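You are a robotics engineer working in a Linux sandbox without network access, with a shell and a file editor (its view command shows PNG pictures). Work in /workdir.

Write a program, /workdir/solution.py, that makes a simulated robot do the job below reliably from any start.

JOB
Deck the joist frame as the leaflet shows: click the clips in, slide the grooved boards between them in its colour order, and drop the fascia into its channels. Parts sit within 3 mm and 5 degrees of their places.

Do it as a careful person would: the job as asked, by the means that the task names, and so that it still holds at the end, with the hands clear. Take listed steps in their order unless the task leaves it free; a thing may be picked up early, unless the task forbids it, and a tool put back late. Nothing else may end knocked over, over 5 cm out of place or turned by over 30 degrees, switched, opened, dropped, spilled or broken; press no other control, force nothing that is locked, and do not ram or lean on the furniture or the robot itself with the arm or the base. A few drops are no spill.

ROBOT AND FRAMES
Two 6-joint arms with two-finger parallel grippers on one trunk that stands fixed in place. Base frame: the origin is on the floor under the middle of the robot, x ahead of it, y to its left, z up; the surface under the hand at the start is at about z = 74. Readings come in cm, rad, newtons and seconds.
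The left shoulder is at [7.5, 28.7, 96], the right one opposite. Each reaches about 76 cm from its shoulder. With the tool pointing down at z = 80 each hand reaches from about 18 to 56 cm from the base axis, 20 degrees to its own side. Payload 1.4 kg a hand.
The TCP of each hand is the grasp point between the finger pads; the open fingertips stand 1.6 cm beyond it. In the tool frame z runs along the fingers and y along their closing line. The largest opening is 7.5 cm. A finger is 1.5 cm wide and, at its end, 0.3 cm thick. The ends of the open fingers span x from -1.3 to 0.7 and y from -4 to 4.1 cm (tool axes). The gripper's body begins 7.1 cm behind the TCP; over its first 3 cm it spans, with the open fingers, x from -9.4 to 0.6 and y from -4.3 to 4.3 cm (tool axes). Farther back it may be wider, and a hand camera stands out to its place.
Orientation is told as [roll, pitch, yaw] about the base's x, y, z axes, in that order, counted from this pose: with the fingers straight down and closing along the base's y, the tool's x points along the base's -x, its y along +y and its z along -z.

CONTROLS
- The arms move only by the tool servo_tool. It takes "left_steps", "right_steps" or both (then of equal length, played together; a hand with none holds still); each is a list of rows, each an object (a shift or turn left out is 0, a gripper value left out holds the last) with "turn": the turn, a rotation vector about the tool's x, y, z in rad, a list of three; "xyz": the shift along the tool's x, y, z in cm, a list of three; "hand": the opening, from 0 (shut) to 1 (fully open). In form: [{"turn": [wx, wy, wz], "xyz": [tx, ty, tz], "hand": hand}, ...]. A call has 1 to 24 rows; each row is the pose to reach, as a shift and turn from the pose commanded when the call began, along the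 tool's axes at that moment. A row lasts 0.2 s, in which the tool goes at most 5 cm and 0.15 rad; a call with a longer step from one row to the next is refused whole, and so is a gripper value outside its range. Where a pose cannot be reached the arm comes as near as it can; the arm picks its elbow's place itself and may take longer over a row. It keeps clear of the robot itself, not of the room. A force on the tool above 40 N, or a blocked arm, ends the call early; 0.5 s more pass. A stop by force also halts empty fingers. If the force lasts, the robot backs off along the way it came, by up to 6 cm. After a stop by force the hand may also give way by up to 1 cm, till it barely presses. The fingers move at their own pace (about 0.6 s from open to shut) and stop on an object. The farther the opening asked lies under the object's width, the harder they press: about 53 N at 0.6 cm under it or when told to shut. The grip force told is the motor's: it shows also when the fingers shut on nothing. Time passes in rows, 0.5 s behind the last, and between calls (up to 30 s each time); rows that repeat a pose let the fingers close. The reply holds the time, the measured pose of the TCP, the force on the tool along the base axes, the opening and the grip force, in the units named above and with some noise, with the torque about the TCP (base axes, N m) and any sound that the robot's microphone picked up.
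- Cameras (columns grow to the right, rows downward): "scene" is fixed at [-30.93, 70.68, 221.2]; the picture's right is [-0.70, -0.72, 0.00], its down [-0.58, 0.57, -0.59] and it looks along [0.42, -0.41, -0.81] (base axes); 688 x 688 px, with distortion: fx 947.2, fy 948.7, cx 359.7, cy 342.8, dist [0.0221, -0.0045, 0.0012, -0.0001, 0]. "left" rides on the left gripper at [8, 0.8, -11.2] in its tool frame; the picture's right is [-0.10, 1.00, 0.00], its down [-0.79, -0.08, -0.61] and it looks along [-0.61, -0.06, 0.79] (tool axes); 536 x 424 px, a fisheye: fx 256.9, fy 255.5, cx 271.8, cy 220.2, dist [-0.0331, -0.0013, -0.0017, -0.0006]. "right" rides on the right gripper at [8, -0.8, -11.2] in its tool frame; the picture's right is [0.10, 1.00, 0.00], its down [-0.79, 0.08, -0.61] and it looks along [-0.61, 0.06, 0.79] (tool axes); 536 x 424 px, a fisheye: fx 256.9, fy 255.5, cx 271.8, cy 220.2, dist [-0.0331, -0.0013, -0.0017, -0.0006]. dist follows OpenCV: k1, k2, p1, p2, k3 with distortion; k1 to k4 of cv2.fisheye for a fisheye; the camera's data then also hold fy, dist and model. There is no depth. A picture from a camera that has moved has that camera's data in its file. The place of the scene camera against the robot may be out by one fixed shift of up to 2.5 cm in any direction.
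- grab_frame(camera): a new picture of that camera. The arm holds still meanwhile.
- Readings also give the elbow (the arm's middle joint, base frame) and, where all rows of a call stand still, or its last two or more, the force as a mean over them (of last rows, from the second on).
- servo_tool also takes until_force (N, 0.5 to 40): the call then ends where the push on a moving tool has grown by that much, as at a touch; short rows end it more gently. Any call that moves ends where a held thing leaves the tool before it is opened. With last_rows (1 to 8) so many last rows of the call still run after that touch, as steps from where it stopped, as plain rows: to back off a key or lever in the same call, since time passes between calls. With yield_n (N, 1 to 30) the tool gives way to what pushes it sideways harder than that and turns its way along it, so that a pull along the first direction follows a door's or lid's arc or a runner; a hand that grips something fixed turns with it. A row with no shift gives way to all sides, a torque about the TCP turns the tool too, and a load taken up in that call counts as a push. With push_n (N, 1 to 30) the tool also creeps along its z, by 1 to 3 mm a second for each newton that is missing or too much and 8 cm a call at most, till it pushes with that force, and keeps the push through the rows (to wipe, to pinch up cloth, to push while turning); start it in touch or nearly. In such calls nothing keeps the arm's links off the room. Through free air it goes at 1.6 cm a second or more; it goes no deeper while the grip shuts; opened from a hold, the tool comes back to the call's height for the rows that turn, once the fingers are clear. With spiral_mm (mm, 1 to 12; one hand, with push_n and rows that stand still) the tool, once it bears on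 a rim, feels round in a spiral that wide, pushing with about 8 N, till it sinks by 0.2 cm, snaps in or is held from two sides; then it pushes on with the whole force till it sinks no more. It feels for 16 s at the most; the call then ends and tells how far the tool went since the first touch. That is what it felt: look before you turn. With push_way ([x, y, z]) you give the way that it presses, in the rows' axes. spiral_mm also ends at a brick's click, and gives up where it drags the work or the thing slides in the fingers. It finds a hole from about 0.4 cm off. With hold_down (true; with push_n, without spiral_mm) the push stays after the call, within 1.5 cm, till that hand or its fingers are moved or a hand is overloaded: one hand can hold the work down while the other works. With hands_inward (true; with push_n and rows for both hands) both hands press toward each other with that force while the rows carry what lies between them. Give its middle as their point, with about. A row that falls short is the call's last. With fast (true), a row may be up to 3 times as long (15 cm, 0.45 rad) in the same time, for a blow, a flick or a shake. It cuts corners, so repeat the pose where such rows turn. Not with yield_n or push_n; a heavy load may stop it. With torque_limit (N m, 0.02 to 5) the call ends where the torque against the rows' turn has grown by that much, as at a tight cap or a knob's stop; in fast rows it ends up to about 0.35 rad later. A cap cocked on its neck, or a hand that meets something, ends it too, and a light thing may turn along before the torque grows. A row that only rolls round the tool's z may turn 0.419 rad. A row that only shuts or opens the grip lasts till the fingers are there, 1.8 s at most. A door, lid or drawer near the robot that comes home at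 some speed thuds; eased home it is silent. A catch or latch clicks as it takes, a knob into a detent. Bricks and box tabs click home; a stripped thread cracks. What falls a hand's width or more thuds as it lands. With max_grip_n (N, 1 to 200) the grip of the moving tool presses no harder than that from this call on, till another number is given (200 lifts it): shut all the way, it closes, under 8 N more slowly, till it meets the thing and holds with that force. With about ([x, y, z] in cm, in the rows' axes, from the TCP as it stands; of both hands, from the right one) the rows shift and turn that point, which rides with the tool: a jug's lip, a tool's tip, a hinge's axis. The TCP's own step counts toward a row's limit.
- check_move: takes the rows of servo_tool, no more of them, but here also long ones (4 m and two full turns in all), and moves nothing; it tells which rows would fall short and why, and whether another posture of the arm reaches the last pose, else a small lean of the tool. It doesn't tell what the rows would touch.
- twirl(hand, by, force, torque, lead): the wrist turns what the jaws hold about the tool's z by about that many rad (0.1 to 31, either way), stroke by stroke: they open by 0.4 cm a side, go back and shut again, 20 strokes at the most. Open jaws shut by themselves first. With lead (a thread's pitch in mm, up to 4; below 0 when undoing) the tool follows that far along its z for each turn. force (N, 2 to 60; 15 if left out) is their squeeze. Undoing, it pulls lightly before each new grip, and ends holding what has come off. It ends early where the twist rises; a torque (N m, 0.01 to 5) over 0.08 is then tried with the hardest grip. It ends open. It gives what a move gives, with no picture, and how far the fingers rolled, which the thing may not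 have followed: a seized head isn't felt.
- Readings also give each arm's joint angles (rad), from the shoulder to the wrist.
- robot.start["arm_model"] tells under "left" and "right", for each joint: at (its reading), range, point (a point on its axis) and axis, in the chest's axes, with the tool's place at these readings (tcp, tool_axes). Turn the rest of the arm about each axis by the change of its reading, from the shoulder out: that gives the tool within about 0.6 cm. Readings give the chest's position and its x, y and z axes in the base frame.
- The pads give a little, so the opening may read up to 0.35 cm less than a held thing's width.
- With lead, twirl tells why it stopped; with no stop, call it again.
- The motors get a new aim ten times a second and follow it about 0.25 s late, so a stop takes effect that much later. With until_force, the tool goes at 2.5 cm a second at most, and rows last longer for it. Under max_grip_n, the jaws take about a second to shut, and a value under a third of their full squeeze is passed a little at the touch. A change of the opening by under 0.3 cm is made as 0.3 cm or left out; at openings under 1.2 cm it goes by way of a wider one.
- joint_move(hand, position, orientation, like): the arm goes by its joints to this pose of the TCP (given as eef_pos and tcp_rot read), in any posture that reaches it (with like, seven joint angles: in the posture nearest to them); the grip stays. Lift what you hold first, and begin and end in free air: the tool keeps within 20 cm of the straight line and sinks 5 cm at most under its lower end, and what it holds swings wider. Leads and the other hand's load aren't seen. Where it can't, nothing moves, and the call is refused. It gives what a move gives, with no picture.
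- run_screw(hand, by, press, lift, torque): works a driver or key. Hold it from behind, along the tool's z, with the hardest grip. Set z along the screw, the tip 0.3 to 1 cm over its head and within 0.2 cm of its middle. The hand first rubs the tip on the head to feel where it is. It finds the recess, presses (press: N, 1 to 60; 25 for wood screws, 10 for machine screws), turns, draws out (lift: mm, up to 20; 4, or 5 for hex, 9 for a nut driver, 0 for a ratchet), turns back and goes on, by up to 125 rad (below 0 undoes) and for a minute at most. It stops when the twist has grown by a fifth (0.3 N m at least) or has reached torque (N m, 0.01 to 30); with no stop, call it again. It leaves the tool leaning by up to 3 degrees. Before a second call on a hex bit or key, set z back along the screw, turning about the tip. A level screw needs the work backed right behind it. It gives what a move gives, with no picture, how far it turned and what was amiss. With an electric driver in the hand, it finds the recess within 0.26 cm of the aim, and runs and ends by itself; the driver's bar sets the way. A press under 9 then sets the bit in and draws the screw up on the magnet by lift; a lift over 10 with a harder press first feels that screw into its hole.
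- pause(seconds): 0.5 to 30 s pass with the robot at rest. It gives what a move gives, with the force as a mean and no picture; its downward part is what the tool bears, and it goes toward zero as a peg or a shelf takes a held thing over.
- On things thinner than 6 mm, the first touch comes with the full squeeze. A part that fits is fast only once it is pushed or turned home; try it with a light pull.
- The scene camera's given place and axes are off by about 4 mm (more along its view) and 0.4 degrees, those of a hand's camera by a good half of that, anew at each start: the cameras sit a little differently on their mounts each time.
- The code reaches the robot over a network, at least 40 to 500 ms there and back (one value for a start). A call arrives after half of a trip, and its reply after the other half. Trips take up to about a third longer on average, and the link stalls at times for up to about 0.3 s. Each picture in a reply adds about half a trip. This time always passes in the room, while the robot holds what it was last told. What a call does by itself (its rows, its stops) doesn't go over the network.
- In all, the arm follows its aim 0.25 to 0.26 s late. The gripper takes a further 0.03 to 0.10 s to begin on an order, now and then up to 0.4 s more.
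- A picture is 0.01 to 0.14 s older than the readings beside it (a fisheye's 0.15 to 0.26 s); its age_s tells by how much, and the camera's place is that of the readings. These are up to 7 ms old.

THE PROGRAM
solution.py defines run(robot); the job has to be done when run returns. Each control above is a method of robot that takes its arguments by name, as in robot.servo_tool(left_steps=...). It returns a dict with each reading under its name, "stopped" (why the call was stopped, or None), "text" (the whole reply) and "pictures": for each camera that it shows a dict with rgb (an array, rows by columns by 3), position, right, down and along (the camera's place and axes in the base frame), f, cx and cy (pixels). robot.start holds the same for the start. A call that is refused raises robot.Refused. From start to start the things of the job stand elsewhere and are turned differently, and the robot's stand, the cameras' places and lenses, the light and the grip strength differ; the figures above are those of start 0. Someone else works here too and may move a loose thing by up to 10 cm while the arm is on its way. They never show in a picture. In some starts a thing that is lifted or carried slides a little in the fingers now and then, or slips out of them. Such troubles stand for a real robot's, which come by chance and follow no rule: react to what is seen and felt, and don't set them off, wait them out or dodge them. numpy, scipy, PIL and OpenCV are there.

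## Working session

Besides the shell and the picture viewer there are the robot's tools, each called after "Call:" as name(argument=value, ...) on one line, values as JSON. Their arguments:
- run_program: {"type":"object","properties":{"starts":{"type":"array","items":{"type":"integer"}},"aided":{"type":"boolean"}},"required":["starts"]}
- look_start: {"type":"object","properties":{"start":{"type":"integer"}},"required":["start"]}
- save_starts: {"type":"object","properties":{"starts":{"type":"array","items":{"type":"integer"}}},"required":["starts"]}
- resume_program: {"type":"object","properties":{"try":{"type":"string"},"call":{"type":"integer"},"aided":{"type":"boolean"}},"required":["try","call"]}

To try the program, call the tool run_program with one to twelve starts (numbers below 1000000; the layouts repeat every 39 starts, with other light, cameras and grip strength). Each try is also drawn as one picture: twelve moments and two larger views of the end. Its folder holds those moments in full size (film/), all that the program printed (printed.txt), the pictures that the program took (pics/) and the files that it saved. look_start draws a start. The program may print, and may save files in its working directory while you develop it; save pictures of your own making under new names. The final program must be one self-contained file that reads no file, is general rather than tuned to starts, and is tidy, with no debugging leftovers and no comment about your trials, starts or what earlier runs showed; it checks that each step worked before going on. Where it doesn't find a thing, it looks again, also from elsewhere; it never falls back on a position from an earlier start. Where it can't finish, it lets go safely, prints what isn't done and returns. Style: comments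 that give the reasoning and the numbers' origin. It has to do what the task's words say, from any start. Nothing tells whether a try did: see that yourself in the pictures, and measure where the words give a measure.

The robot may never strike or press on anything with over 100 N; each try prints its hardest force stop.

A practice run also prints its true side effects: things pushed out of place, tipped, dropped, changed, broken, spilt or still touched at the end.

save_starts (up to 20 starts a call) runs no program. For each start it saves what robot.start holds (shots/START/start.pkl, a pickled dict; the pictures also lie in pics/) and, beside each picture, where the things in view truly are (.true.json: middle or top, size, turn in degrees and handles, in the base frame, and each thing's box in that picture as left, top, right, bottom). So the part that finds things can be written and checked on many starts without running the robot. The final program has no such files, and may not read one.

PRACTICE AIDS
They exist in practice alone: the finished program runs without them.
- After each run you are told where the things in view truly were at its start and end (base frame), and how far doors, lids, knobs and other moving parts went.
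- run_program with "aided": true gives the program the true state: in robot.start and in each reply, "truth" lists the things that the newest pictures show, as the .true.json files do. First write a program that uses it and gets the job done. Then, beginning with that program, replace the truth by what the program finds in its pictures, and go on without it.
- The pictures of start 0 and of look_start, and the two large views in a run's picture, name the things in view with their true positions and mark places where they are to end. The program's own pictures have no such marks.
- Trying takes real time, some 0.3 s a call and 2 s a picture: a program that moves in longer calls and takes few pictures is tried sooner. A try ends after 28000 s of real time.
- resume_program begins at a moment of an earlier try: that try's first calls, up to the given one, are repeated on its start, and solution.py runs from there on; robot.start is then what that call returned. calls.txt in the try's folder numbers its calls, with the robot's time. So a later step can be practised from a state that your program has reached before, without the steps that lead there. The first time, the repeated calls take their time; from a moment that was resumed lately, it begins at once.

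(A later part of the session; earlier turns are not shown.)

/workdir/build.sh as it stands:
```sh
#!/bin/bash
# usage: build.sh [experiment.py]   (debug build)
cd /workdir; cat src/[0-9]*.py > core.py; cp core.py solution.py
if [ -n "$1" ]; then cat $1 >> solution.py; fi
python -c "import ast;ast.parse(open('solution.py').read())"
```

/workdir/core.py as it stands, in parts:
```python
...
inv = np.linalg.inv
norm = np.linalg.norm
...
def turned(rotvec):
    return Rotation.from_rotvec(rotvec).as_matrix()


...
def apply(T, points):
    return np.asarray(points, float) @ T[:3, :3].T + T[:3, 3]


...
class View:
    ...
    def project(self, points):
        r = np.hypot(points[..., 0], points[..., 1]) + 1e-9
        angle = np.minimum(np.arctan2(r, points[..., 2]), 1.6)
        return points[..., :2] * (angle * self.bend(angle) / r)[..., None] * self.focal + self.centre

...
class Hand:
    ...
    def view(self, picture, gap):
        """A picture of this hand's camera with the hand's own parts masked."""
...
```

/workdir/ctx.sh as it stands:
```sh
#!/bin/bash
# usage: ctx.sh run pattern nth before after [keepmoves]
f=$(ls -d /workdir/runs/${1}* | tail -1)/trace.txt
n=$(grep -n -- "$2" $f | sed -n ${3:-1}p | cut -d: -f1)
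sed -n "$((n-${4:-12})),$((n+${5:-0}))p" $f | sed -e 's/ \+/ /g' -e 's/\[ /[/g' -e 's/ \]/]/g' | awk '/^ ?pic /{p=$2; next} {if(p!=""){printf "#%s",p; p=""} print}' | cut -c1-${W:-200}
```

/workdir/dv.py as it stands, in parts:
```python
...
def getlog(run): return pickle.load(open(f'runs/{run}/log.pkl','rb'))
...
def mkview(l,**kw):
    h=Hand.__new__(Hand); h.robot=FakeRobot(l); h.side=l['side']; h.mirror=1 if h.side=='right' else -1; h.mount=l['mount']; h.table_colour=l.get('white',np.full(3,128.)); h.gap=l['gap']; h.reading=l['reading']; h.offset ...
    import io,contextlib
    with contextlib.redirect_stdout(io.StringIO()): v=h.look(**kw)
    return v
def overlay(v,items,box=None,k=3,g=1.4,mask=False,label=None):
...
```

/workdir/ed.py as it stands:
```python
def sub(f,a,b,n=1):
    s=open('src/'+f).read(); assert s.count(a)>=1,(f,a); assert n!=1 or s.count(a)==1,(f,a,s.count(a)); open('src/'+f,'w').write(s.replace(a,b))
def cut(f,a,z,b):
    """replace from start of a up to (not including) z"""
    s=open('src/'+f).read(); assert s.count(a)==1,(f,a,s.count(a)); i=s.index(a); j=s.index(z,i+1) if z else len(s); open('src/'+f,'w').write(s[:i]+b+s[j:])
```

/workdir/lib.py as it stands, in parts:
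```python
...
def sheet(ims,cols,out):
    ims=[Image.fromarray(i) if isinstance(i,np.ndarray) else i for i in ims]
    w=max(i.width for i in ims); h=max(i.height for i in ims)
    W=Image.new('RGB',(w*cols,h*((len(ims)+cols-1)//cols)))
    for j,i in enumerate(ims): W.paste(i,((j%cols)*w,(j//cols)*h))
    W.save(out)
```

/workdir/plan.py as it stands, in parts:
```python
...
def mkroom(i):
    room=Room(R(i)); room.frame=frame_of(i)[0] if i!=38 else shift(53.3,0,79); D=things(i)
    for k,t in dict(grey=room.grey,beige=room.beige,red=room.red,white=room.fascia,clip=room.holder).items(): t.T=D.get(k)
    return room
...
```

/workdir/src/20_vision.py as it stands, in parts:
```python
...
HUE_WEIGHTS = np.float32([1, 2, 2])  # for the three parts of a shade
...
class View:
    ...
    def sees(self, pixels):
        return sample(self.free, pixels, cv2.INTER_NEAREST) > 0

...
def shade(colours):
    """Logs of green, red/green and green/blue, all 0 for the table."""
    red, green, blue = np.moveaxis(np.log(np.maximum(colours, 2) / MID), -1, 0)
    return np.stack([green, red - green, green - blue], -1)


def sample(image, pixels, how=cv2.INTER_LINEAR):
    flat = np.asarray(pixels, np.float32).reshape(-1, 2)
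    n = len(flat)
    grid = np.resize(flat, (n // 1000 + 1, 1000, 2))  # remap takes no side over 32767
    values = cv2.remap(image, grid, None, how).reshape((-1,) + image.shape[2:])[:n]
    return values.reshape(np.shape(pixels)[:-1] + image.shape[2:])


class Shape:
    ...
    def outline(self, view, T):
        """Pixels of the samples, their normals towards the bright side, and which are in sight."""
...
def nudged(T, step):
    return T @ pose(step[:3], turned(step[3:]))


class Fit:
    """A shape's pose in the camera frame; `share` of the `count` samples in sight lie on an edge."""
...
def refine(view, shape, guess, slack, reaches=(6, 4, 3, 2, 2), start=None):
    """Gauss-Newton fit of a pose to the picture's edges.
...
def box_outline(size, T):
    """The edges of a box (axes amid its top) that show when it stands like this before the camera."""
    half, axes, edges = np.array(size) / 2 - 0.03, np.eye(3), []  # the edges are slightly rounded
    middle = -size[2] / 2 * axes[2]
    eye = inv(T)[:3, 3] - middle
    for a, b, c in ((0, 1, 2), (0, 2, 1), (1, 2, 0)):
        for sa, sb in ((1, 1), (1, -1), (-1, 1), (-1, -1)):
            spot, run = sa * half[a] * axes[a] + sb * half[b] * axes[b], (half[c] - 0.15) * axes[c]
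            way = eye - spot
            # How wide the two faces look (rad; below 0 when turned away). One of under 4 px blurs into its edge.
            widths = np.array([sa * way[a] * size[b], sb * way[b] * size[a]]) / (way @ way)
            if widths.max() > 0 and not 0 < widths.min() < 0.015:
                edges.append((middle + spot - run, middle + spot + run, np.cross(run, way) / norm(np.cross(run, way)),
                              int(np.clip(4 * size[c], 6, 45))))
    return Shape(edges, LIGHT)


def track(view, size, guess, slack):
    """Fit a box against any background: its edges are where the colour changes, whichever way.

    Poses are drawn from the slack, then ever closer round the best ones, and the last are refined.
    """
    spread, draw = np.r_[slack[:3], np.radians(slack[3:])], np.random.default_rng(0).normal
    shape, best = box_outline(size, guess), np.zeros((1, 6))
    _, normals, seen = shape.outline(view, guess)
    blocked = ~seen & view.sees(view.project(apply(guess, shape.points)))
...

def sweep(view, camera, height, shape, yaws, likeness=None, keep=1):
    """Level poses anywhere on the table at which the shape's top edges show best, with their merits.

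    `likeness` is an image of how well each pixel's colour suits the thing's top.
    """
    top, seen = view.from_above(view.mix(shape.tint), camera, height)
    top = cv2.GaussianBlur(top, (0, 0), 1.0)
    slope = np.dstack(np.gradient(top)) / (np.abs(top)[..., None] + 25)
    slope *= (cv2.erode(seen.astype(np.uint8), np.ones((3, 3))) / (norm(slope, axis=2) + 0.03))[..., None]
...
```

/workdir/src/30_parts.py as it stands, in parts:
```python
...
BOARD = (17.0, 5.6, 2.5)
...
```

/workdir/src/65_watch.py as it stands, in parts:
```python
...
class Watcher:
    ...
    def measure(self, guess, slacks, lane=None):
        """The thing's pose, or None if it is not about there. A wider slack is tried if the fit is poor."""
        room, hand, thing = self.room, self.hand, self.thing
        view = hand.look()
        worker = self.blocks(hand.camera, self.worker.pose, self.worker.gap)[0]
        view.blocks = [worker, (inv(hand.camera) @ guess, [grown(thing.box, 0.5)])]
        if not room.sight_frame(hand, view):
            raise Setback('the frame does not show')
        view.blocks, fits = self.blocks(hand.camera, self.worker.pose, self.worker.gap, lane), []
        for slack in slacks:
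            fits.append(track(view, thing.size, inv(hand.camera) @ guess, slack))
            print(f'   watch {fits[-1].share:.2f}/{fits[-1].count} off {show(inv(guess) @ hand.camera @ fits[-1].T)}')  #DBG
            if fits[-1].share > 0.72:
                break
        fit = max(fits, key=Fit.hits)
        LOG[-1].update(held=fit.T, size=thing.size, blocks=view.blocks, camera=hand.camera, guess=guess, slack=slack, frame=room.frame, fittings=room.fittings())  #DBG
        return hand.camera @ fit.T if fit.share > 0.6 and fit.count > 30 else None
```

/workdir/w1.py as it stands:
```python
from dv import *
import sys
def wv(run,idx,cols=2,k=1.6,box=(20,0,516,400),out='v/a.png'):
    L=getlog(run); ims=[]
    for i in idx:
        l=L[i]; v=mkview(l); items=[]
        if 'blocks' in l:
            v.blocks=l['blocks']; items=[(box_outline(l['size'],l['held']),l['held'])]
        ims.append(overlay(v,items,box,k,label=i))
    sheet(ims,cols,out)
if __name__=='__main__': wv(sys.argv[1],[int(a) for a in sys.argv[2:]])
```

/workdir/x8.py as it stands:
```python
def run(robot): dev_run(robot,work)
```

```bash
cd /workdir && W=170 ./ctx.sh 027_start37 "push again" 1 30 16 | grep -v "frame [01]"; echo; W=170 ./ctx.sh 027_start37 "Setback" 1 10 8 | grep -v "frame [01]"
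```

```text
 l t=306.3 n=24 at [23.59 22.29 80.02] lag [-0.12 -0.21 0.31] F [-3.2 1. 3.1] gap 5.58/51 
 nose [-4.54 -0.04 -0.41] [0.81 -1.17 -0.61]
 nose [-4.54 -0.04 -0.41] [0.81 -1.17 -0.61]
 l t=308.4 n=8 at [29.38 22.34 80.51] lag [-0.86 -0.15 0.8] F [-2.9 -0.4 3.2] gap 5.58/50 
 watch 0.85/123 off [-0.04 -0.1 0.36] [0.06 -2.29 0.77]
 nose [1.26 -0.06 0.35] [0.73 -1.86 -0.18]
 miss [0. 0. 0.] [-0.73 0.06 0.16]
 nose [1.26 -0.06 0.35] [0.73 -1.86 -0.18]
 l t=311.2 n=9 at [31.87 22.22 80.67] lag [-1.11 -0.27 0.96] F [-4.2 0. 6.6] gap 5.58/50 
 watch 0.79/123 off [-0.1 0.08 0.08] [0.27 -0.45 -0.64]
 nose [3.66 -0.09 0.46] [0.96 -1.57 -0.47]
 nose [3.66 -0.09 0.46] [0.96 -1.57 -0.47]
 l t=313.3 n=3 at [31.54 22.21 80.83] lag [-1.44 -0.28 1.12] F [-0.6 -0.9 0.3] gap 6.17/0 
 l t=315.1 n=6 at [31.35 22.14 83.68] lag [0.37 -0.35 -0.03] F [1.5 1. 0.5] gap 6.17/0 
 l t=316.5 n=4 at [27.34 21.22 85.51] lag [0.36 -0.23 0.06] F [0.1 0.4 -0.7] gap 3.38/0 
 watch 0.96/169 off [-0.3 0. 0.08] [0.16 0.21 -0.79]
 laid [3.35 -0.11 0.05] [0.16 0.21 -0.79]
 l t=318.6 n=6 at [26.65 21.44 81.6] lag [0.14 -0.25 0.22] F [0.2 1.1 1.1] gap 3.38/0 
 l t=323.5 n=22 at [28.35 21.54 81.71] lag [-1.88 -0.14 0.16] F [-4.4 -1.1 0.7] gap 3.38/0 
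 l t=325.5 n=7 at [26.36 21.19 85.4] lag [0.01 -0.26 -0.05] F [1.2 0.6 -0.6] gap 3.38/0 
 watch 0.96/170 off [0.05 -0.05 0.06] [0.13 0.69 -1.87]
 laid [3.84 -0.32 -0.04] [0.13 0.69 -1.87]
! push again 4.707530790242625
 l t=327.6 n=6 at [27.5 21.21 81.77] lag [0.15 -0.51 0.28] F [-1.3 0.1 1.4] gap 3.38/0 
 l t=328.6 n=2 at [27.4 21.38 81.48] lag [0.18 -0.58 0.31] F [-0.5 -1.1 0.9] gap 3.38/0 
 l t=333.6 n=22 at [30.41 21.48 81.56] lag [-0.27 -0.47 0.22] F [-2. -0.9 0.4] gap 3.38/0 
 l t=336.1 n=10 at [33.01 21.54 81.73] lag [-1.84 -0.37 0.5] F [-3.8 -1. 3.3] gap 3.35/0 
 l t=338.1 n=7 at [31.03 21.07 85.29] lag [0.02 -0.38 -0.16] F [-0.3 0.6 -0.5] gap 3.38/0 
 watch 0.91/155 off [0.04 -0.02 0.04] [0.14 0.11 -0.4]
 laid [8.53 -0.08 0.02] [0.14 0.11 -0.4]
 r t=342.0 n=15 at [31.35 -26.95 101.9] lag [0.35 0.05 -0.1] F [0.8 -0.3 1.2] gap 1.48/0 
 r t=343.5 n=3 at [31.25 -26.99 101.92] lag [0.25 0.01 -0.08] F [0.5 -0.5 0.4] gap 7.47/0 
 l t=345.9 n=9 at [31.34 26.58 101.77] lag [0.34 -0.42 -0.23] F [-1.1 0. -1.3] gap 3.38/0 
 l t=347.4 n=3 at [31.29 26.64 101.96] lag [0.29 -0.36 -0.04] F [-0.6 -0.4 0.5] gap 7.47/0 

 miss [0. 0. 0.] [0.22 0.12 -0.17]
 nose [-5.12 0.18 -0.36] [-0.22 -1.91 0.18]
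 l t=489.8 n=13 at [23.28 10.02 81.68] lag [-11.73 1.54 1.4] F [-22.8 -1.8 0.3] gap 5.58/51 
 l t=492.7 n=12 at [23.78 10.17 82.43] lag [-15.19 1.7 2.15] F [-32.2 -0.5 0.4] gap 5.58/50 
 watch 0.49/90 off [-0.01 -0.12 -0.11] [0.05 0.72 -0.]
 watch 0.52/79 off [0.09 0.28 0.53] [0.03 -1.53 2.42]
 nose [-5.51 0.7 -3.4] [2.75 16.35 -1.44]
 l t=494.9 n=5 at [23.51 10.22 80.98] lag [-12.17 1.74 0.7] F [-19.6 -2.6 -3.7] gap 5.58/51 
Setback: the red board does not show in the fingers.
! 494.9 449.6 the red board does not show in the fingers
 l t=496.4 n=5 at [31.89 9.16 81.79] lag [-3.79 0.68 -1.49] F [-3.5 -1. -7.5] gap 5.58/50 ['heard: pop']
! 496.4 ['heard: pop']
 r t=500.3 n=16 at [28.18 -45.05 101.9] lag [0.18 -0.05 -0.1] F [-0.4 0.5 -1.5] gap 1.55/0 
 l t=503.8 n=14 at [33.01 12.79 87.39] lag [4.82 -0.62 0.33] F [10.8 -3.9 0.3] gap 5.83/51 ['heard: pop, pop']
! 503.8 ['heard: pop, pop']
 l t=506.9 n=13 at [36.72 14.26 85.45] lag [10.77 -1.72 5.89] F [9.6 7.4 17.1] gap 5.78/51 
 l t=509.4 n=16 at [37.79 14.21 85.64] lag [11.84 -1.77 8.08] F [-1.4 0.9 0.5] gap 5.67/52 ["left hand out of reach, approached as far as the arm can: row 7 (row 7: the a
```

```bash
cd /workdir && W=170 ./ctx.sh 027_start37 "Setback" 1 62 -9 | grep -v "frame [01]" | uniq
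```

```text
 watch 0.78/125 off [0.1 -0. 0.02] [-0.17 -0.04 -0.08]
 nose [-7.17 -0.03 0.6] [-0.22 -0.02 0.34]
 l t=460.2 n=24 at [21.83 9.25 81.79] lag [-1.3 0.29 0.34] F [-4.6 -0.5 -0.8] gap 5.58/51 
 nose [-6.07 0.11 -0.86] [0.19 2.43 -0.93]
 l t=462.1 n=7 at [20.45 8.66 82.76] lag [0.04 -0.31 0.11] F [0.8 -0.1 -1.7] gap 5.58/51 
 l t=463.1 n=2 at [20.48 9. 82.64] lag [0.07 -0.21 0.15] F [-1.3 1.7 -0.7] gap 5.58/51 
 l t=464.0 n=2 at [20.43 9.02 82.67] lag [0.04 -0.09 0.23] F [-0.3 0.6 -1.8] gap 5.58/51 
 watch 0.75/125 off [0.13 0.03 0.01] [-0.08 -0.14 -0.03]
 nose [-7.17 0.21 0.78] [0.4 -0.43 0.1]
 l t=465.4 n=2 at [20.29 8.92 82.48] lag [0.03 0.02 0.22] F [-0.6 0.4 -1.3] gap 5.58/51 
 watch 0.77/126 off [0.1 0.02 0.] [-0.01 0.15 0.29]
 nose [-7.22 0.13 0.54] [0.51 -0.16 0.22]
 l t=471.1 n=24 at [21.79 9.17 81.47] lag [-1.24 0.27 0.36] F [-4.5 0.1 1.4] gap 5.58/51 
 nose [-5.86 0.16 -1.13] [1.2 2.22 -0.72]
 l t=473.0 n=7 at [20.37 8.56 82.3] lag [0.11 -0.34 0.04] F [0.3 -0.1 -1.9] gap 5.58/50 
 l t=474.0 n=2 at [20.14 8.86 82.73] lag [0.01 -0.31 0.08] F [-0.6 -0.4 -0.5] gap 5.58/51 
 watch 0.77/126 off [0.16 -0.02 -0.03] [-0.15 0.36 0.08]
 nose [-7.26 0.02 0.55] [-0.33 0.77 0.29]
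 l t=479.7 n=24 at [22.28 8.93 81.9] lag [-0.66 -0.24 0.4] F [-3. 0. 0.5] gap 5.58/51 
 nose [-5.14 -0.28 -0.34] [-0.11 0.98 -1.09]
 l t=482.0 n=9 at [23.18 10.2 83.25] lag [-6.9 1.04 1.75] F [-16.4 -0.4 1.8] gap 5.58/51 
 watch 0.46/72 off [-0.04 0.34 0.38] [0.05 -1.23 0.44]
 watch 0.86/96 off [-0.57 -0.1 0.98] [0.64 -7.95 0.28]
 nose [-5.35 0.16 -0.75] [2.17 7.69 -4.29]
 miss [0. 0. 0.] [-2.91 -9.29 4.64]
 l t=484.9 n=9 at [22.79 9.61 80.7] lag [-7.05 0.96 0.43] F [-10.9 -3.9 1.2] gap 5.58/51 
 watch 0.81/99 off [0.02 -0.14 0.37] [0.03 -0.54 0.23]
 nose [-5.07 0.07 -0.43] [-0.39 -1.87 -1.16]
 miss [0. 0. 0.] [0.39 0.06 1.17]
 l t=486.2 n=2 at [22.72 9.39 80.68] lag [-7.13 0.9 0.4] F [-9.7 -4.5 -0.8] gap 5.58/51 
 watch 0.80/97 off [-0. -0.03 0.08] [-0.06 -0.01 0.01]
 nose [-5.12 0.18 -0.36] [-0.22 -1.91 0.18]
 miss [0. 0. 0.] [0.22 0.12 -0.17]
 nose [-5.12 0.18 -0.36] [-0.22 -1.91 0.18]
```

```bash
cd /workdir && grep -n "FETCH\|POST" runs/027_start37/trace.txt | tail -2; W=100 ./ctx.sh 027_start37 "Setback" 1 62 -9 | grep -o "^#[0-9]*" | tr '\n' ' '; cat > q1.py <<'E'
from dv import *
import sys
L=getlog(sys.argv[1]); ims=[]
fx,fy=map(float,sys.argv[2].split(','))
for i in map(int,sys.argv[3:]):
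    l=L[i]; v=mkview(l); v.blocks=l['blocks']
    c=v.project(apply(inv(l['camera'])@l['frame'],(fx,fy,1)))
    ims.append(overlay(v,[],(c[0]-60,c[1]-45,c[0]+60,c[1]+45),5,label=i))
sheet(ims,3,'v/a.png')
E
python q1.py 027_start37 -6,-6.4 85 88 89 90 91 92
```

```text
524:FETCH red board left 0 (2.2, 0) (np.float64(5.500000000000026), 0)
539:POST 0.050 apart 6.9 [ -2. -19.  17.] lean 20 yaw 40
#76 #77 #78 #79 #80 #81 Traceback (most recent call last):
  File "/workdir/q1.py", line 6, in <module>
    l=L[i]; v=mkview(l); v.blocks=l['blocks']
                                  ~^^^^^^^^^^
KeyError: 'blocks'
```

View /workdir/v/a.png

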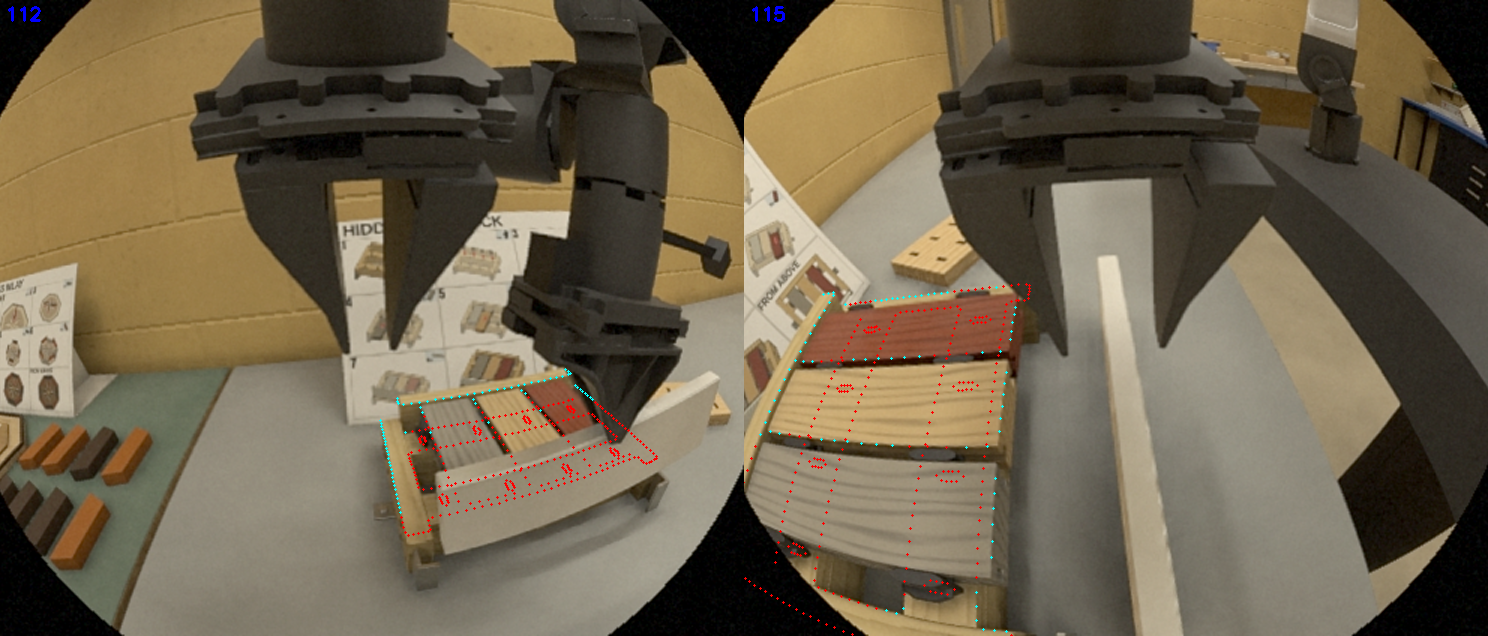

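```bash
cd /workdir && python q1.py 027_start37 -6,-6.4 76 78 79 80 81 82
```

```text
(no output)
```

View /workdir/v/a.png

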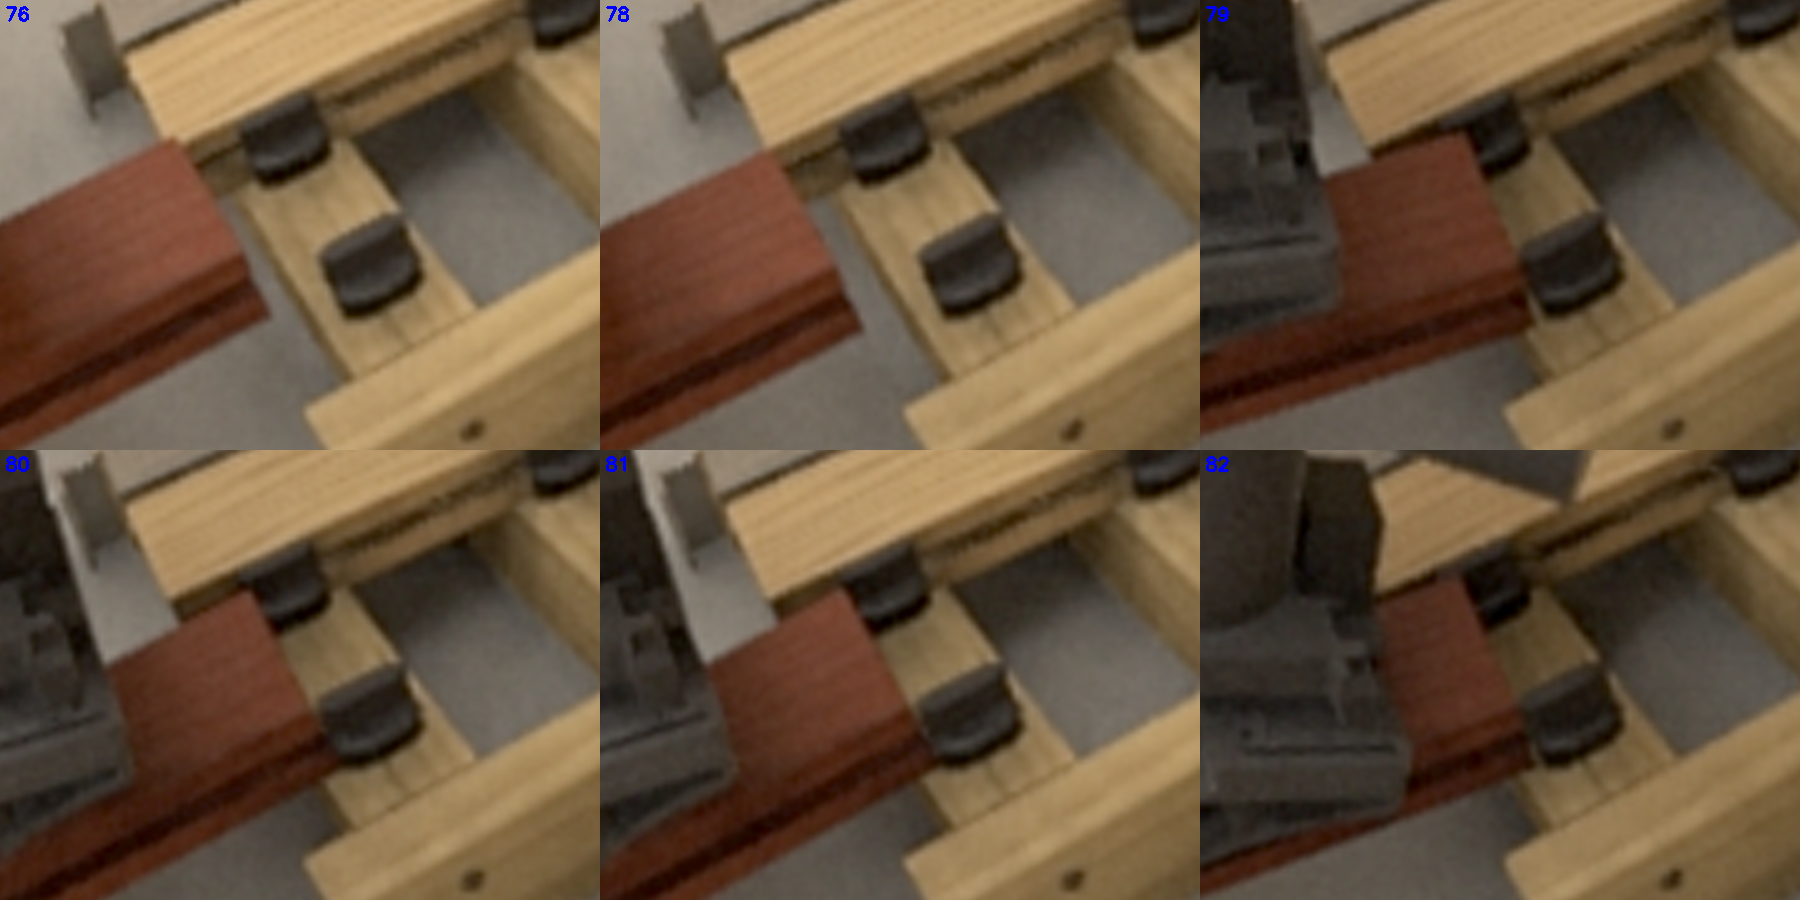

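```bash
cd /workdir && W=150 ./ctx.sh 027_start37 "POST" 3 6 16 | grep -v "frame [01]" | uniq; python - <<'E'
from w1 import *
wv('027_start37',[73,76],2,2.4,(100,30,436,330))
E
```

```text
 at [32.26 39.46 76.5] [0. 0. -46.21] twist [1.42 -2.14 1.97]
 l t=433.5 n=4 at [27.83 44.17 76.16] lag [0.17 -0.19 0.21] F [-0.1 -0.4 1.1] gap 6.88/0 
 grasp off [-0.06 0.05 -0.] [0.01 0.57 -0.08]
 l t=434.9 n=3 at [27.74 44.08 76.01] lag [0.08 -0.28 0.06] F [1. -0.3 1.6] gap 5.58/51 
 l t=436.2 n=4 at [27.43 43.96 78.63] lag [-0.23 -0.4 -0.32] F [0.5 -0.6 -4.1] gap 5.58/51 
 l t=440.6 n=19 at [19.39 8.64 84.27] lag [0.31 -0.02 0.11] F [-0.8 0.1 -0.1] gap 5.58/50 
POST 0.050 apart 6.9 [-2. -19. 17.] lean 20 yaw 40
 r t=449.6 n=16 at [41.37 -10.54 95.78] lag [0.05 -0.17 -0.22] F [-1.2 -0.9 0.3] gap 1.55/0 
 watch 0.88/120 off [0.44 -0.22 -0.59] [-0.98 -2.04 -0.81]
 l t=451.3 n=4 at [20.36 8.85 82.61] lag [0.01 0.06 0.12] F [-2.7 1.2 -0.6] gap 5.58/51 
 l t=452.2 n=2 at [20.66 8.5 82.56] lag [0.01 -0.1 0.1] F [-0.3 1.1 -1.1] gap 5.58/51 
 watch 0.74/125 off [0.1 -0.15 -0.02] [-0.17 0.06 -0.08]
 nose [-7.19 -0.33 0.58] [-0.16 -0.09 0.31]
 l t=453.5 n=2 at [20.69 8.76 82.48] lag [0.15 -0.17 -0.01] F [0.6 -0.9 -1.9] gap 5.58/50 
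 l t=454.5 n=2 at [20.58 8.79 82.59] lag [0.17 -0.18 -0.06] F [1.3 -1.2 -2.2] gap 5.58/51 
 watch 0.78/125 off [0.1 -0. 0.02] [-0.17 -0.04 -0.08]
 nose [-7.17 -0.03 0.6] [-0.22 -0.02 0.34]
```

View /workdir/v/a.png

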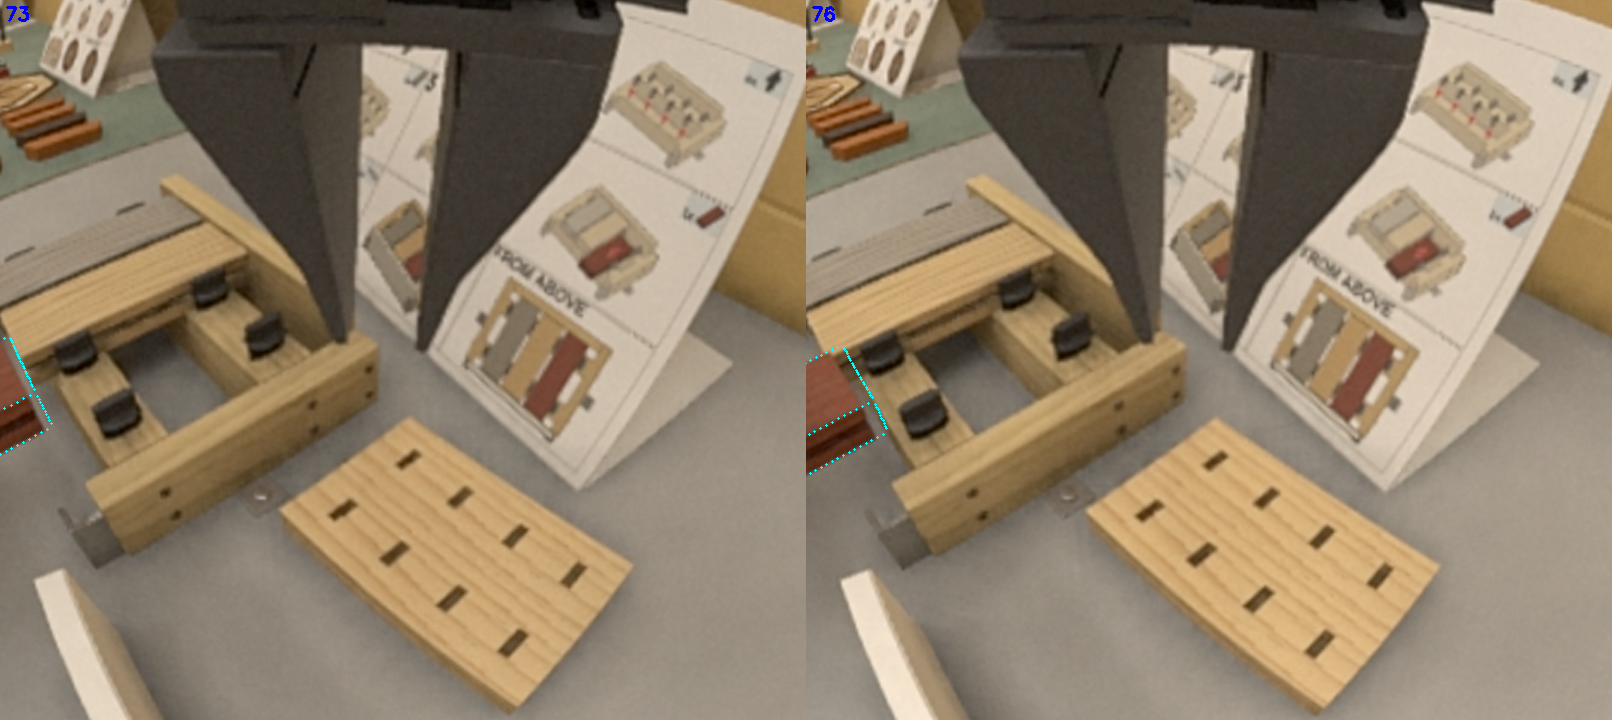

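```bash
cd /workdir && python - <<'E'
from ed import *
sub('20_vision.py','''                edges.append((middle + spot - run, middle + spot + run, np.cross(run, way) / norm(np.cross(run, way)),
                              int(np.clip(4 * size[c], 6, 45))))''','''                inward = np.cross(run, way) / norm(np.cross(run, way))
                edges.append((middle + spot - run, middle + spot + run, inward * np.sign(-inward @ spot), int(np.clip(4 * size[c], 6, 45))))''')
cut('20_vision.py',"def track(","def sweep(",'''def track(view, thing, guess, slack):
    """Fit a box against any background: its edges are where its own hue gives way to any other colour.

    Poses are drawn from the slack, then ever closer round the best ones, and the last are refined.
    """
    def own(shades):
        # Its shaded sides stray from its top's hue by up to 0.15.
        return np.exp(-(norm(shades[..., 1:] - thing.colour[1:], axis=-1) / 0.27) ** 4)

    spread, draw = np.r_[slack[:3], np.radians(slack[3:])], np.random.default_rng(0).normal
    shape, best = box_outline(thing.size, guess), np.zeros((1, 6))
    _, normals, seen = shape.outline(view, guess)
    blocked = ~seen & view.sees(view.project(apply(guess, shape.points)))
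    for scale, width, keep in ((1, 4, 40), (0.4, 3, 20), (0.2, 2.5, 10), (0.1, 2, 4)):
        shades = cv2.GaussianBlur(shade(view.colour), (0, 0), width / 3)
        tries = np.vstack([best, np.resize(best, (2000, 6)) + scale * draw(size=(2000, 6))])
        moves = tries * spread
        pixels = view.project(apply(guess, shape.points @ turned(moves[:, 3:]).transpose(0, 2, 1) + moves[:, None, :3]))
        inside, outside = (sample(shades, pixels + way * normals) for way in (width, -width))
        steps = np.tanh(norm((inside - outside) * HUE_WEIGHTS, axis=-1) / 0.2) * own(inside)
        # A sample out of sight counts like a doubtful edge, and a far-fetched pose has to be clearly better.
        merit = np.where(view.sees(pixels) & ~blocked, steps, 0.5).mean(1)
        best = tries[np.argsort(0.004 * (tries ** 2).sum(1) - merit)[:keep]]
    fits = []
    for move in best * spread:
        T = nudged(guess, move)
        for reaches in ((3, 2), (2, 2)):
            shape = box_outline(thing.size, T)
            pixels, normals, _ = shape.outline(view, T)
            inside, outside = (sample(view.colour, pixels + way * normals) for way in (2.5, -2.5))
            change = inside - outside
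            change = 3 * change - 2 * change.mean(1, keepdims=True)  # hue counts threefold: grain and shadows leave it alone
            distinct = (norm((shade(inside) - shade(outside)) * HUE_WEIGHTS, axis=1) > 0.05) & (own(shade(inside)) > 0.3)
            shape.tints = distinct[:, None] * change / (norm(change, axis=1, keepdims=True) + 1e-9)
            fit = refine(view, shape, guess, slack, reaches, T)
            T = fit.T
        fits.append(fit)
    return max(fits, key=Fit.hits)


''')
sub('65_watch.py',"track(view, thing.size,","track(view, thing,")
E
./build.sh x8.py; cat > q4.py <<'E'
from dv import *
from plan import mkroom
import sys,re
room=mkroom(3)
for run in sys.argv[1:]:
    L=getlog(run); names={}; cur=None
    for line in open(f'runs/{run}/trace.txt'):
        m=re.match(r'FETCH (\w+)',line)
        if m: cur=m[1]
        m=re.match(r'\s+pic (\d+)',line)
        if m: names[int(m[1])]=cur; last=int(m[1])
        m=re.match(r'\s+watch ([\d.]+)',line)
        if m: L[last]['share']=max(L[last].get('share',0),float(m[1]))
    out=[]
    for i,l in enumerate(L):
        if 'blocks' not in l: continue
        th=getattr(room,names[i]); v=mkview(l); v.blocks=l['blocks']
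        f=track(v,th,inv(l['camera'])@l['guess'],l['slack'])
        ends=[(s*th.size[0]/2,0,0) for s in (1,-1)]
        d=apply(inv(l['held'])@f.T,ends)-ends
        sh=box_outline(th.size,f.T); px,n,seen=sh.outline(v,f.T); hu=norm(shade(sample(v.colour,px+2.5*n))[seen][:,1:]-th.colour[1:],axis=1)
        flag=np.abs(d).max()>0.12 or f.share<l['share']-0.06
        if flag: out.append(f"  {i} {names[i]} {l['share']:.2f}>{f.share:.2f} nose{d[0]} hue q50/90 {np.quantile(hu,[.5,.9])}")
    print(run,sum('blocks' in l for l in L)); print('\n'.join(out))
E
python q4.py 027_start37 027_start14 027_start15 023_start21 023_start3 023_start11
```

```text
027_start37 26
  60 beige 0.82>0.85 nose[-0.01 -0.49  0.44] hue q50/90 [0.08 0.19]
  73 red 0.88>0.47 nose[-0.49  0.33 -0.23] hue q50/90 [0.33 0.6 ]
  74 red 0.74>0.43 nose[-0.64  0.19 -0.15] hue q50/90 [0.38 0.64]
  75 red 0.78>0.44 nose[-0.67  0.13 -0.1 ] hue q50/90 [0.38 0.62]
  76 red 0.75>0.47 nose[-0.77  0.13 -0.11] hue q50/90 [0.34 0.57]
  77 red 0.77>0.47 nose[-0.82  0.07 -0.06] hue q50/90 [0.36 0.63]
  78 red 0.77>0.25 nose[-0.16  0.    0.01] hue q50/90 [0.48 0.71]
  79 red 0.86>0.23 nose[ 0.58  0.25 -0.16] hue q50/90 [0.42 0.59]
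  80 red 0.81>0.23 nose[-0.02  0.24 -0.16] hue q50/90 [0.51 0.65]
  81 red 0.80>0.23 nose[ 0.09  0.11 -0.05] hue q50/90 [0.5  0.61]
  82 red 0.52>0.32 nose[-1.43 -0.14  0.26] hue q50/90 [0.55 0.67]
027_start14 30
  77 red 0.92>0.56 nose[ 0.    0.02 -0.01] hue q50/90 [0.15 0.5 ]
  78 red 0.90>0.49 nose[ 0.01  0.06 -0.03] hue q50/90 [0.21 0.5 ]
  79 red 0.86>0.46 nose[ 0.    0.01 -0.  ] hue q50/90 [0.34 0.6 ]
  80 red 0.86>0.52 nose[-0.    0.02  0.01] hue q50/90 [0.21 0.73]
  81 red 0.88>0.56 nose[-0.    0.02  0.  ] hue q50/90 [0.23 0.75]
  82 red 1.00>0.75 nose[-0.01 -0.02  0.01] hue q50/90 [0.1  0.49]
  83 red 0.74>0.51 nose[ 0.   -0.06  0.05] hue q50/90 [0.16 0.58]
027_start15 49
  88 red 0.99>0.65 nose[-0.05 -0.35  0.32] hue q50/90 [0.06 0.49]
  89 red 0.89>0.52 nose[-0.01 -0.03  0.03] hue q50/90 [0.09 0.64]
  90 red 0.87>0.52 nose[-0.01 -0.04  0.04] hue q50/90 [0.13 0.8 ]
  91 red 0.93>0.56 nose[ 0.01  0.02 -0.01] hue q50/90 [0.12 0.74]
  92 red 0.89>0.53 nose[-0.    0.    0.01] hue q50/90 [0.11 0.75]
  93 red 0.91>0.56 nose[ 0.01  0.04 -0.03] hue q50/90 [0.12 0.75]
  94 red 0.91>0.56 nose[ 0.01  0.03 -0.02] hue q50/90 [0.1  0.68]
  95 red 0.83>0.50 nose[-0.01  0.02  0.  ] hue q50/90 [0.25 0.74]
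  96 red 0.88>0.54 nose[-0.    0.01  0.  ] hue q50/90 [0.2  0.72]
  97 red 0.87>0.44 nose[-0.   -0.    0.02] hue q50/90 [0.32 0.73]
  98 red 0.87>0.53 nose[-0.01  0.    0.01] hue q50/90 [0.22 0.72]
  99 red 0.99>0.61 nose[-0.01 -0.01  0.02] hue q50/90 [0.19 0.77]
  100 red 0.93>0.56 nose[-0.   -0.    0.01] hue q50/90 [0.2  0.71]
023_start21 21
  90 beige 0.85>0.78 nose[ 0.01  0.03 -0.02] hue q50/90 [0.12 0.26]
  101 red 0.97>0.65 nose[-0.01  0.05  0.04] hue q50/90 [0.12 0.77]
  102 red 0.79>0.50 nose[ 0.01 -0.02 -0.01] hue q50/90 [0.15 0.73]
  103 red 0.86>0.72 nose[0.   0.01 0.01] hue q50/90 [0.09 0.54]
  104 red 0.94>0.63 nose[-0.    0.02  0.02] hue q50/90 [0.08 0.65]
  105 red 0.99>0.70 nose[-0.01  0.    0.02] hue q50/90 [0.08 0.56]
  106 red 0.99>0.82 nose[-0.01  0.01  0.01] hue q50/90 [0.07 0.42]
  107 red 0.76>0.67 nose[-0.02  0.02  0.01] hue q50/90 [0.06 0.3 ]
023_start3 0

023_start11 19
  117 red 1.00>0.74 nose[ 0.    0.01 -0.01] hue q50/90 [0.06 0.34]
  118 red 0.96>0.70 nose[ 0.01  0.06 -0.04] hue q50/90 [0.08 0.37]
  119 red 0.89>0.54 nose[-0.01 -0.03  0.02] hue q50/90 [0.15 0.65]
  120 red 0.84>0.50 nose[ 0.    0.02 -0.  ] hue q50/90 [0.19 0.54]
  121 red 0.81>0.55 nose[-0.03  0.06  0.07] hue q50/90 [0.14 0.54]
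```

```bash
cd /workdir && python - <<'E'
from ed import *
sub('20_vision.py','''        # Its shaded sides stray from its top's hue by up to 0.15.
        return np.exp(-(norm(shades[..., 1:] - thing.colour[1:], axis=-1) / 0.27) ** 4)
''','''        # The hue of its top, give or take 0.2; in the shade it deepens, to more than twice that.
        hue = thing.colour[1:]
        depth = np.clip(shades[..., 1:] @ hue / (hue @ hue + 1e-3), 1, 2.5)
        return np.exp(-(norm(shades[..., 1:] / depth[..., None] - hue, axis=-1) / 0.27) ** 4)
''')
E
./build.sh x8.py; sed -i 's/ hue q50.*")$/")/' q4.py; python q4.py 027_start37 027_start14 027_start15 023_start21 023_start11
```

```text
027_start37 26
  60 beige 0.82>0.87 nose[-0.01 -0.53  0.48]
  73 red 0.88>0.87 nose[-0.49  0.11 -0.09]
  74 red 0.74>0.82 nose[-0.64  0.05 -0.05]
  75 red 0.78>0.83 nose[-0.67  0.07 -0.06]
  76 red 0.75>0.87 nose[-0.77  0.08 -0.07]
  77 red 0.77>0.86 nose[-0.83  0.05 -0.04]
  78 red 0.77>0.86 nose[-1.03  0.07 -0.06]
  79 red 0.86>0.63 nose[ 0.82 -0.22  0.23]
  80 red 0.81>0.52 nose[-0.12  0.1  -0.08]
  81 red 0.80>0.75 nose[-0.95  0.03 -0.03]
  82 red 0.52>0.80 nose[-1.81  0.05  2.68]
027_start14 30
  78 red 0.90>0.83 nose[-0.   -0.03  0.02]
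  79 red 0.86>0.78 nose[ 0.  0. -0.]
  80 red 0.86>0.71 nose[-0.    0.01  0.  ]
  81 red 0.88>0.77 nose[-0. -0.  0.]
  83 red 0.74>0.66 nose[-0.   -0.03  0.02]
027_start15 49
  89 red 0.89>0.82 nose[ 0.  0. -0.]
  90 red 0.87>0.70 nose[ 0. -0.  0.]
  91 red 0.93>0.76 nose[ 0.01  0.02 -0.02]
  92 red 0.89>0.76 nose[-0.   -0.01  0.01]
  93 red 0.91>0.75 nose[ 0.01  0.03 -0.02]
  94 red 0.91>0.81 nose[ 0.    0.01 -0.  ]
  95 red 0.83>0.68 nose[-0.    0.01 -0.  ]
  96 red 0.88>0.76 nose[ 0.  0. -0.]
  97 red 0.87>0.78 nose[ 0.01 -0.02 -0.  ]
  98 red 0.87>0.81 nose[ 0. -0. -0.]
  99 red 0.99>0.89 nose[-0. -0.  0.]
  100 red 0.93>0.86 nose[-0. -0.  0.]
023_start21 21
  101 red 0.97>0.81 nose[ 0. -0. -0.]
  102 red 0.79>0.70 nose[ 0.02 -0.02 -0.02]
  104 red 0.94>0.80 nose[0. 0. 0.]
  105 red 0.99>0.85 nose[-0.   -0.02  0.01]
  107 red 0.76>0.68 nose[-0.02  0.02  0.01]
023_start11 19
  119 red 0.89>0.73 nose[-0.   -0.02  0.02]
  121 red 0.81>0.73 nose[ 0.01 -0.02 -0.  ]
```

```bash
cd /workdir && python - <<'E'
from ed import *
sub('20_vision.py','''        # The hue of its top, give or take 0.2; in the shade it deepens, to more than twice that.
        hue = thing.colour[1:]
        depth = np.clip(shades[..., 1:] @ hue / (hue @ hue + 1e-3), 1, 2.5)
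        return np.exp(-(norm(shades[..., 1:] / depth[..., None] - hue, axis=-1) / 0.27) ** 4)
''','''        # The hue of its top, give or take 0.2. In the shade it deepens, and at a tenth of the table's light it is all grain.
        hue = thing.colour[1:]
        depth = np.clip(shades[..., 1:] @ hue / (hue @ hue + 1e-3), 1, 2.5)
        return np.maximum(np.exp(-(norm(shades[..., 1:] / depth[..., None] - hue, axis=-1) / 0.27) ** 4), 0.5 * (shades[..., 0] < -2.3))
''')
E
./build.sh x8.py; python q4.py 027_start37 027_start14 027_start15 | grep -v "^  7[3-9] red 0.[78].>0.8"; grep -h POST runs/027*/trace.txt runs/023*/trace.txt | sed 's/ \+/ /g' | cut -c6- | paste - - -
```

```text
027_start37 26
  60 beige 0.82>0.87 nose[-0.01 -0.53  0.48]
  79 red 0.86>0.63 nose[ 0.86 -0.22  0.24]
  80 red 0.81>0.53 nose[-0.12  0.1  -0.08]
  81 red 0.80>0.76 nose[-0.94  0.05 -0.04]
  82 red 0.52>0.80 nose[-1.81  0.05  2.68]
027_start14 30
  78 red 0.90>0.83 nose[-0.   -0.03  0.02]
  79 red 0.86>0.78 nose[ 0.  0. -0.]
  80 red 0.86>0.72 nose[-0.    0.01  0.  ]
  81 red 0.88>0.78 nose[-0.  0.  0.]
  83 red 0.74>0.65 nose[-0.   -0.03  0.02]
027_start15 49
  89 red 0.89>0.82 nose[ 0.  0. -0.]
  90 red 0.87>0.71 nose[ 0. -0.  0.]
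  91 red 0.93>0.76 nose[ 0.01  0.02 -0.02]
  92 red 0.89>0.77 nose[-0.   -0.01  0.01]
  93 red 0.91>0.76 nose[ 0.01  0.03 -0.02]
  94 red 0.91>0.82 nose[ 0.    0.01 -0.01]
  95 red 0.83>0.68 nose[-0.    0.01 -0.  ]
  96 red 0.88>0.78 nose[ 0.  0. -0.]
  97 red 0.87>0.79 nose[ 0.01 -0.01 -0.  ]
  99 red 0.99>0.91 nose[-0. -0.  0.]
0.064 apart 7.0 [ -2. -19. 17.] lean 20 yaw 40	0.060 apart 4.1 [ -2. -15. 17.] lean 35 yaw 40	0.055 apart 4.1 [ -2. -15. 17.] lean 35 yaw 40
0.139 apart 4.3 [-14. 15. 21.] lean 35 yaw 0	0.065 apart 7.0 [ -2. -19. 17.] lean 20 yaw 40	0.056 apart 7.0 [ -2. -19. 17.] lean 20 yaw 40
0.056 apart 4.4 [ -2. -15. 13.] lean 20 yaw 20	0.136 apart 4.1 [-14. 15. 21.] lean 35 yaw 0	0.063 apart 4.0 [ -2. -15. 17.] lean 35 yaw 40
0.057 apart 7.0 [ -2. -19. 17.] lean 20 yaw 40	0.050 apart 6.9 [ -2. -19. 17.] lean 20 yaw 40	0.057 apart 9.8 [ -2. -15. 17.] lean 35 yaw 60
0.050 apart 8.9 [-10. -19. 17.] lean 35 yaw 20	0.045 apart 8.4 [ -2. -15. 13.] lean 20 yaw 40	0.063 apart 6.9 [ -2. -19. 17.] lean 20 yaw 40
0.057 apart 4.0 [ -2. -15. 17.] lean 35 yaw 40	0.065 apart 7.0 [ -2. -19. 17.] lean 20 yaw 40	0.061 apart 4.3 [ -2. -15. 13.] lean 20 yaw 20
0.043 apart 7.3 [-2. 19. 13.] lean 20 yaw -20	0.123 apart 4.1 [-14. 15. 21.] lean 35 yaw 0	
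```

```bash
cd /workdir && cat > q5.py <<'E'
from dv import *
for run,i in (('027_start15',95),('027_start14',83),('027_start15',90)):
    l=getlog(run)[i]; v=mkview(l); v.blocks=l['blocks']; sh=box_outline(BOARD,l['held']); px,n,seen=sh.outline(v,l['held'])
    s=shade(sample(v.colour,px+2.5*n)); hue=np.array([.65,.28]); d=np.clip(s[:,1:]@hue/(hue@hue),1,2.5); e=norm(s[:,1:]/d[:,None]-hue,axis=1)
    bad=seen&(e>0.28); print(bad.sum(),seen.sum(),np.quantile(s[bad],[.1,.5,.9],axis=0).tolist().__repr__()[:0],np.round(np.quantile(s[bad],[.1,.5,.9],axis=0),2).tolist(), np.unique(np.round(sh.points[bad][:,1:]),axis=0).tolist())
E
python q5.py
```

```text
27 103  [[-2.19, 0.09, 0.12], [-1.45, 0.68, 0.8], [-1.15, 1.02, 1.19]] [[-3.0, -2.0], [-3.0, -1.0], [-0.0, -0.0], [3.0, -0.0]]
12 156  [[-2.27, 0.4, 0.48], [-1.8, 0.85, 0.91], [-1.26, 0.97, 1.3]] [[-3.0, -2.0], [-3.0, -1.0]]
23 101  [[-2.12, 0.11, 0.14], [-1.85, 0.96, 1.03], [-1.48, 1.01, 1.21]] [[-3.0, -2.0], [-3.0, -1.0], [-3.0, -0.0], [3.0, -0.0]]
```

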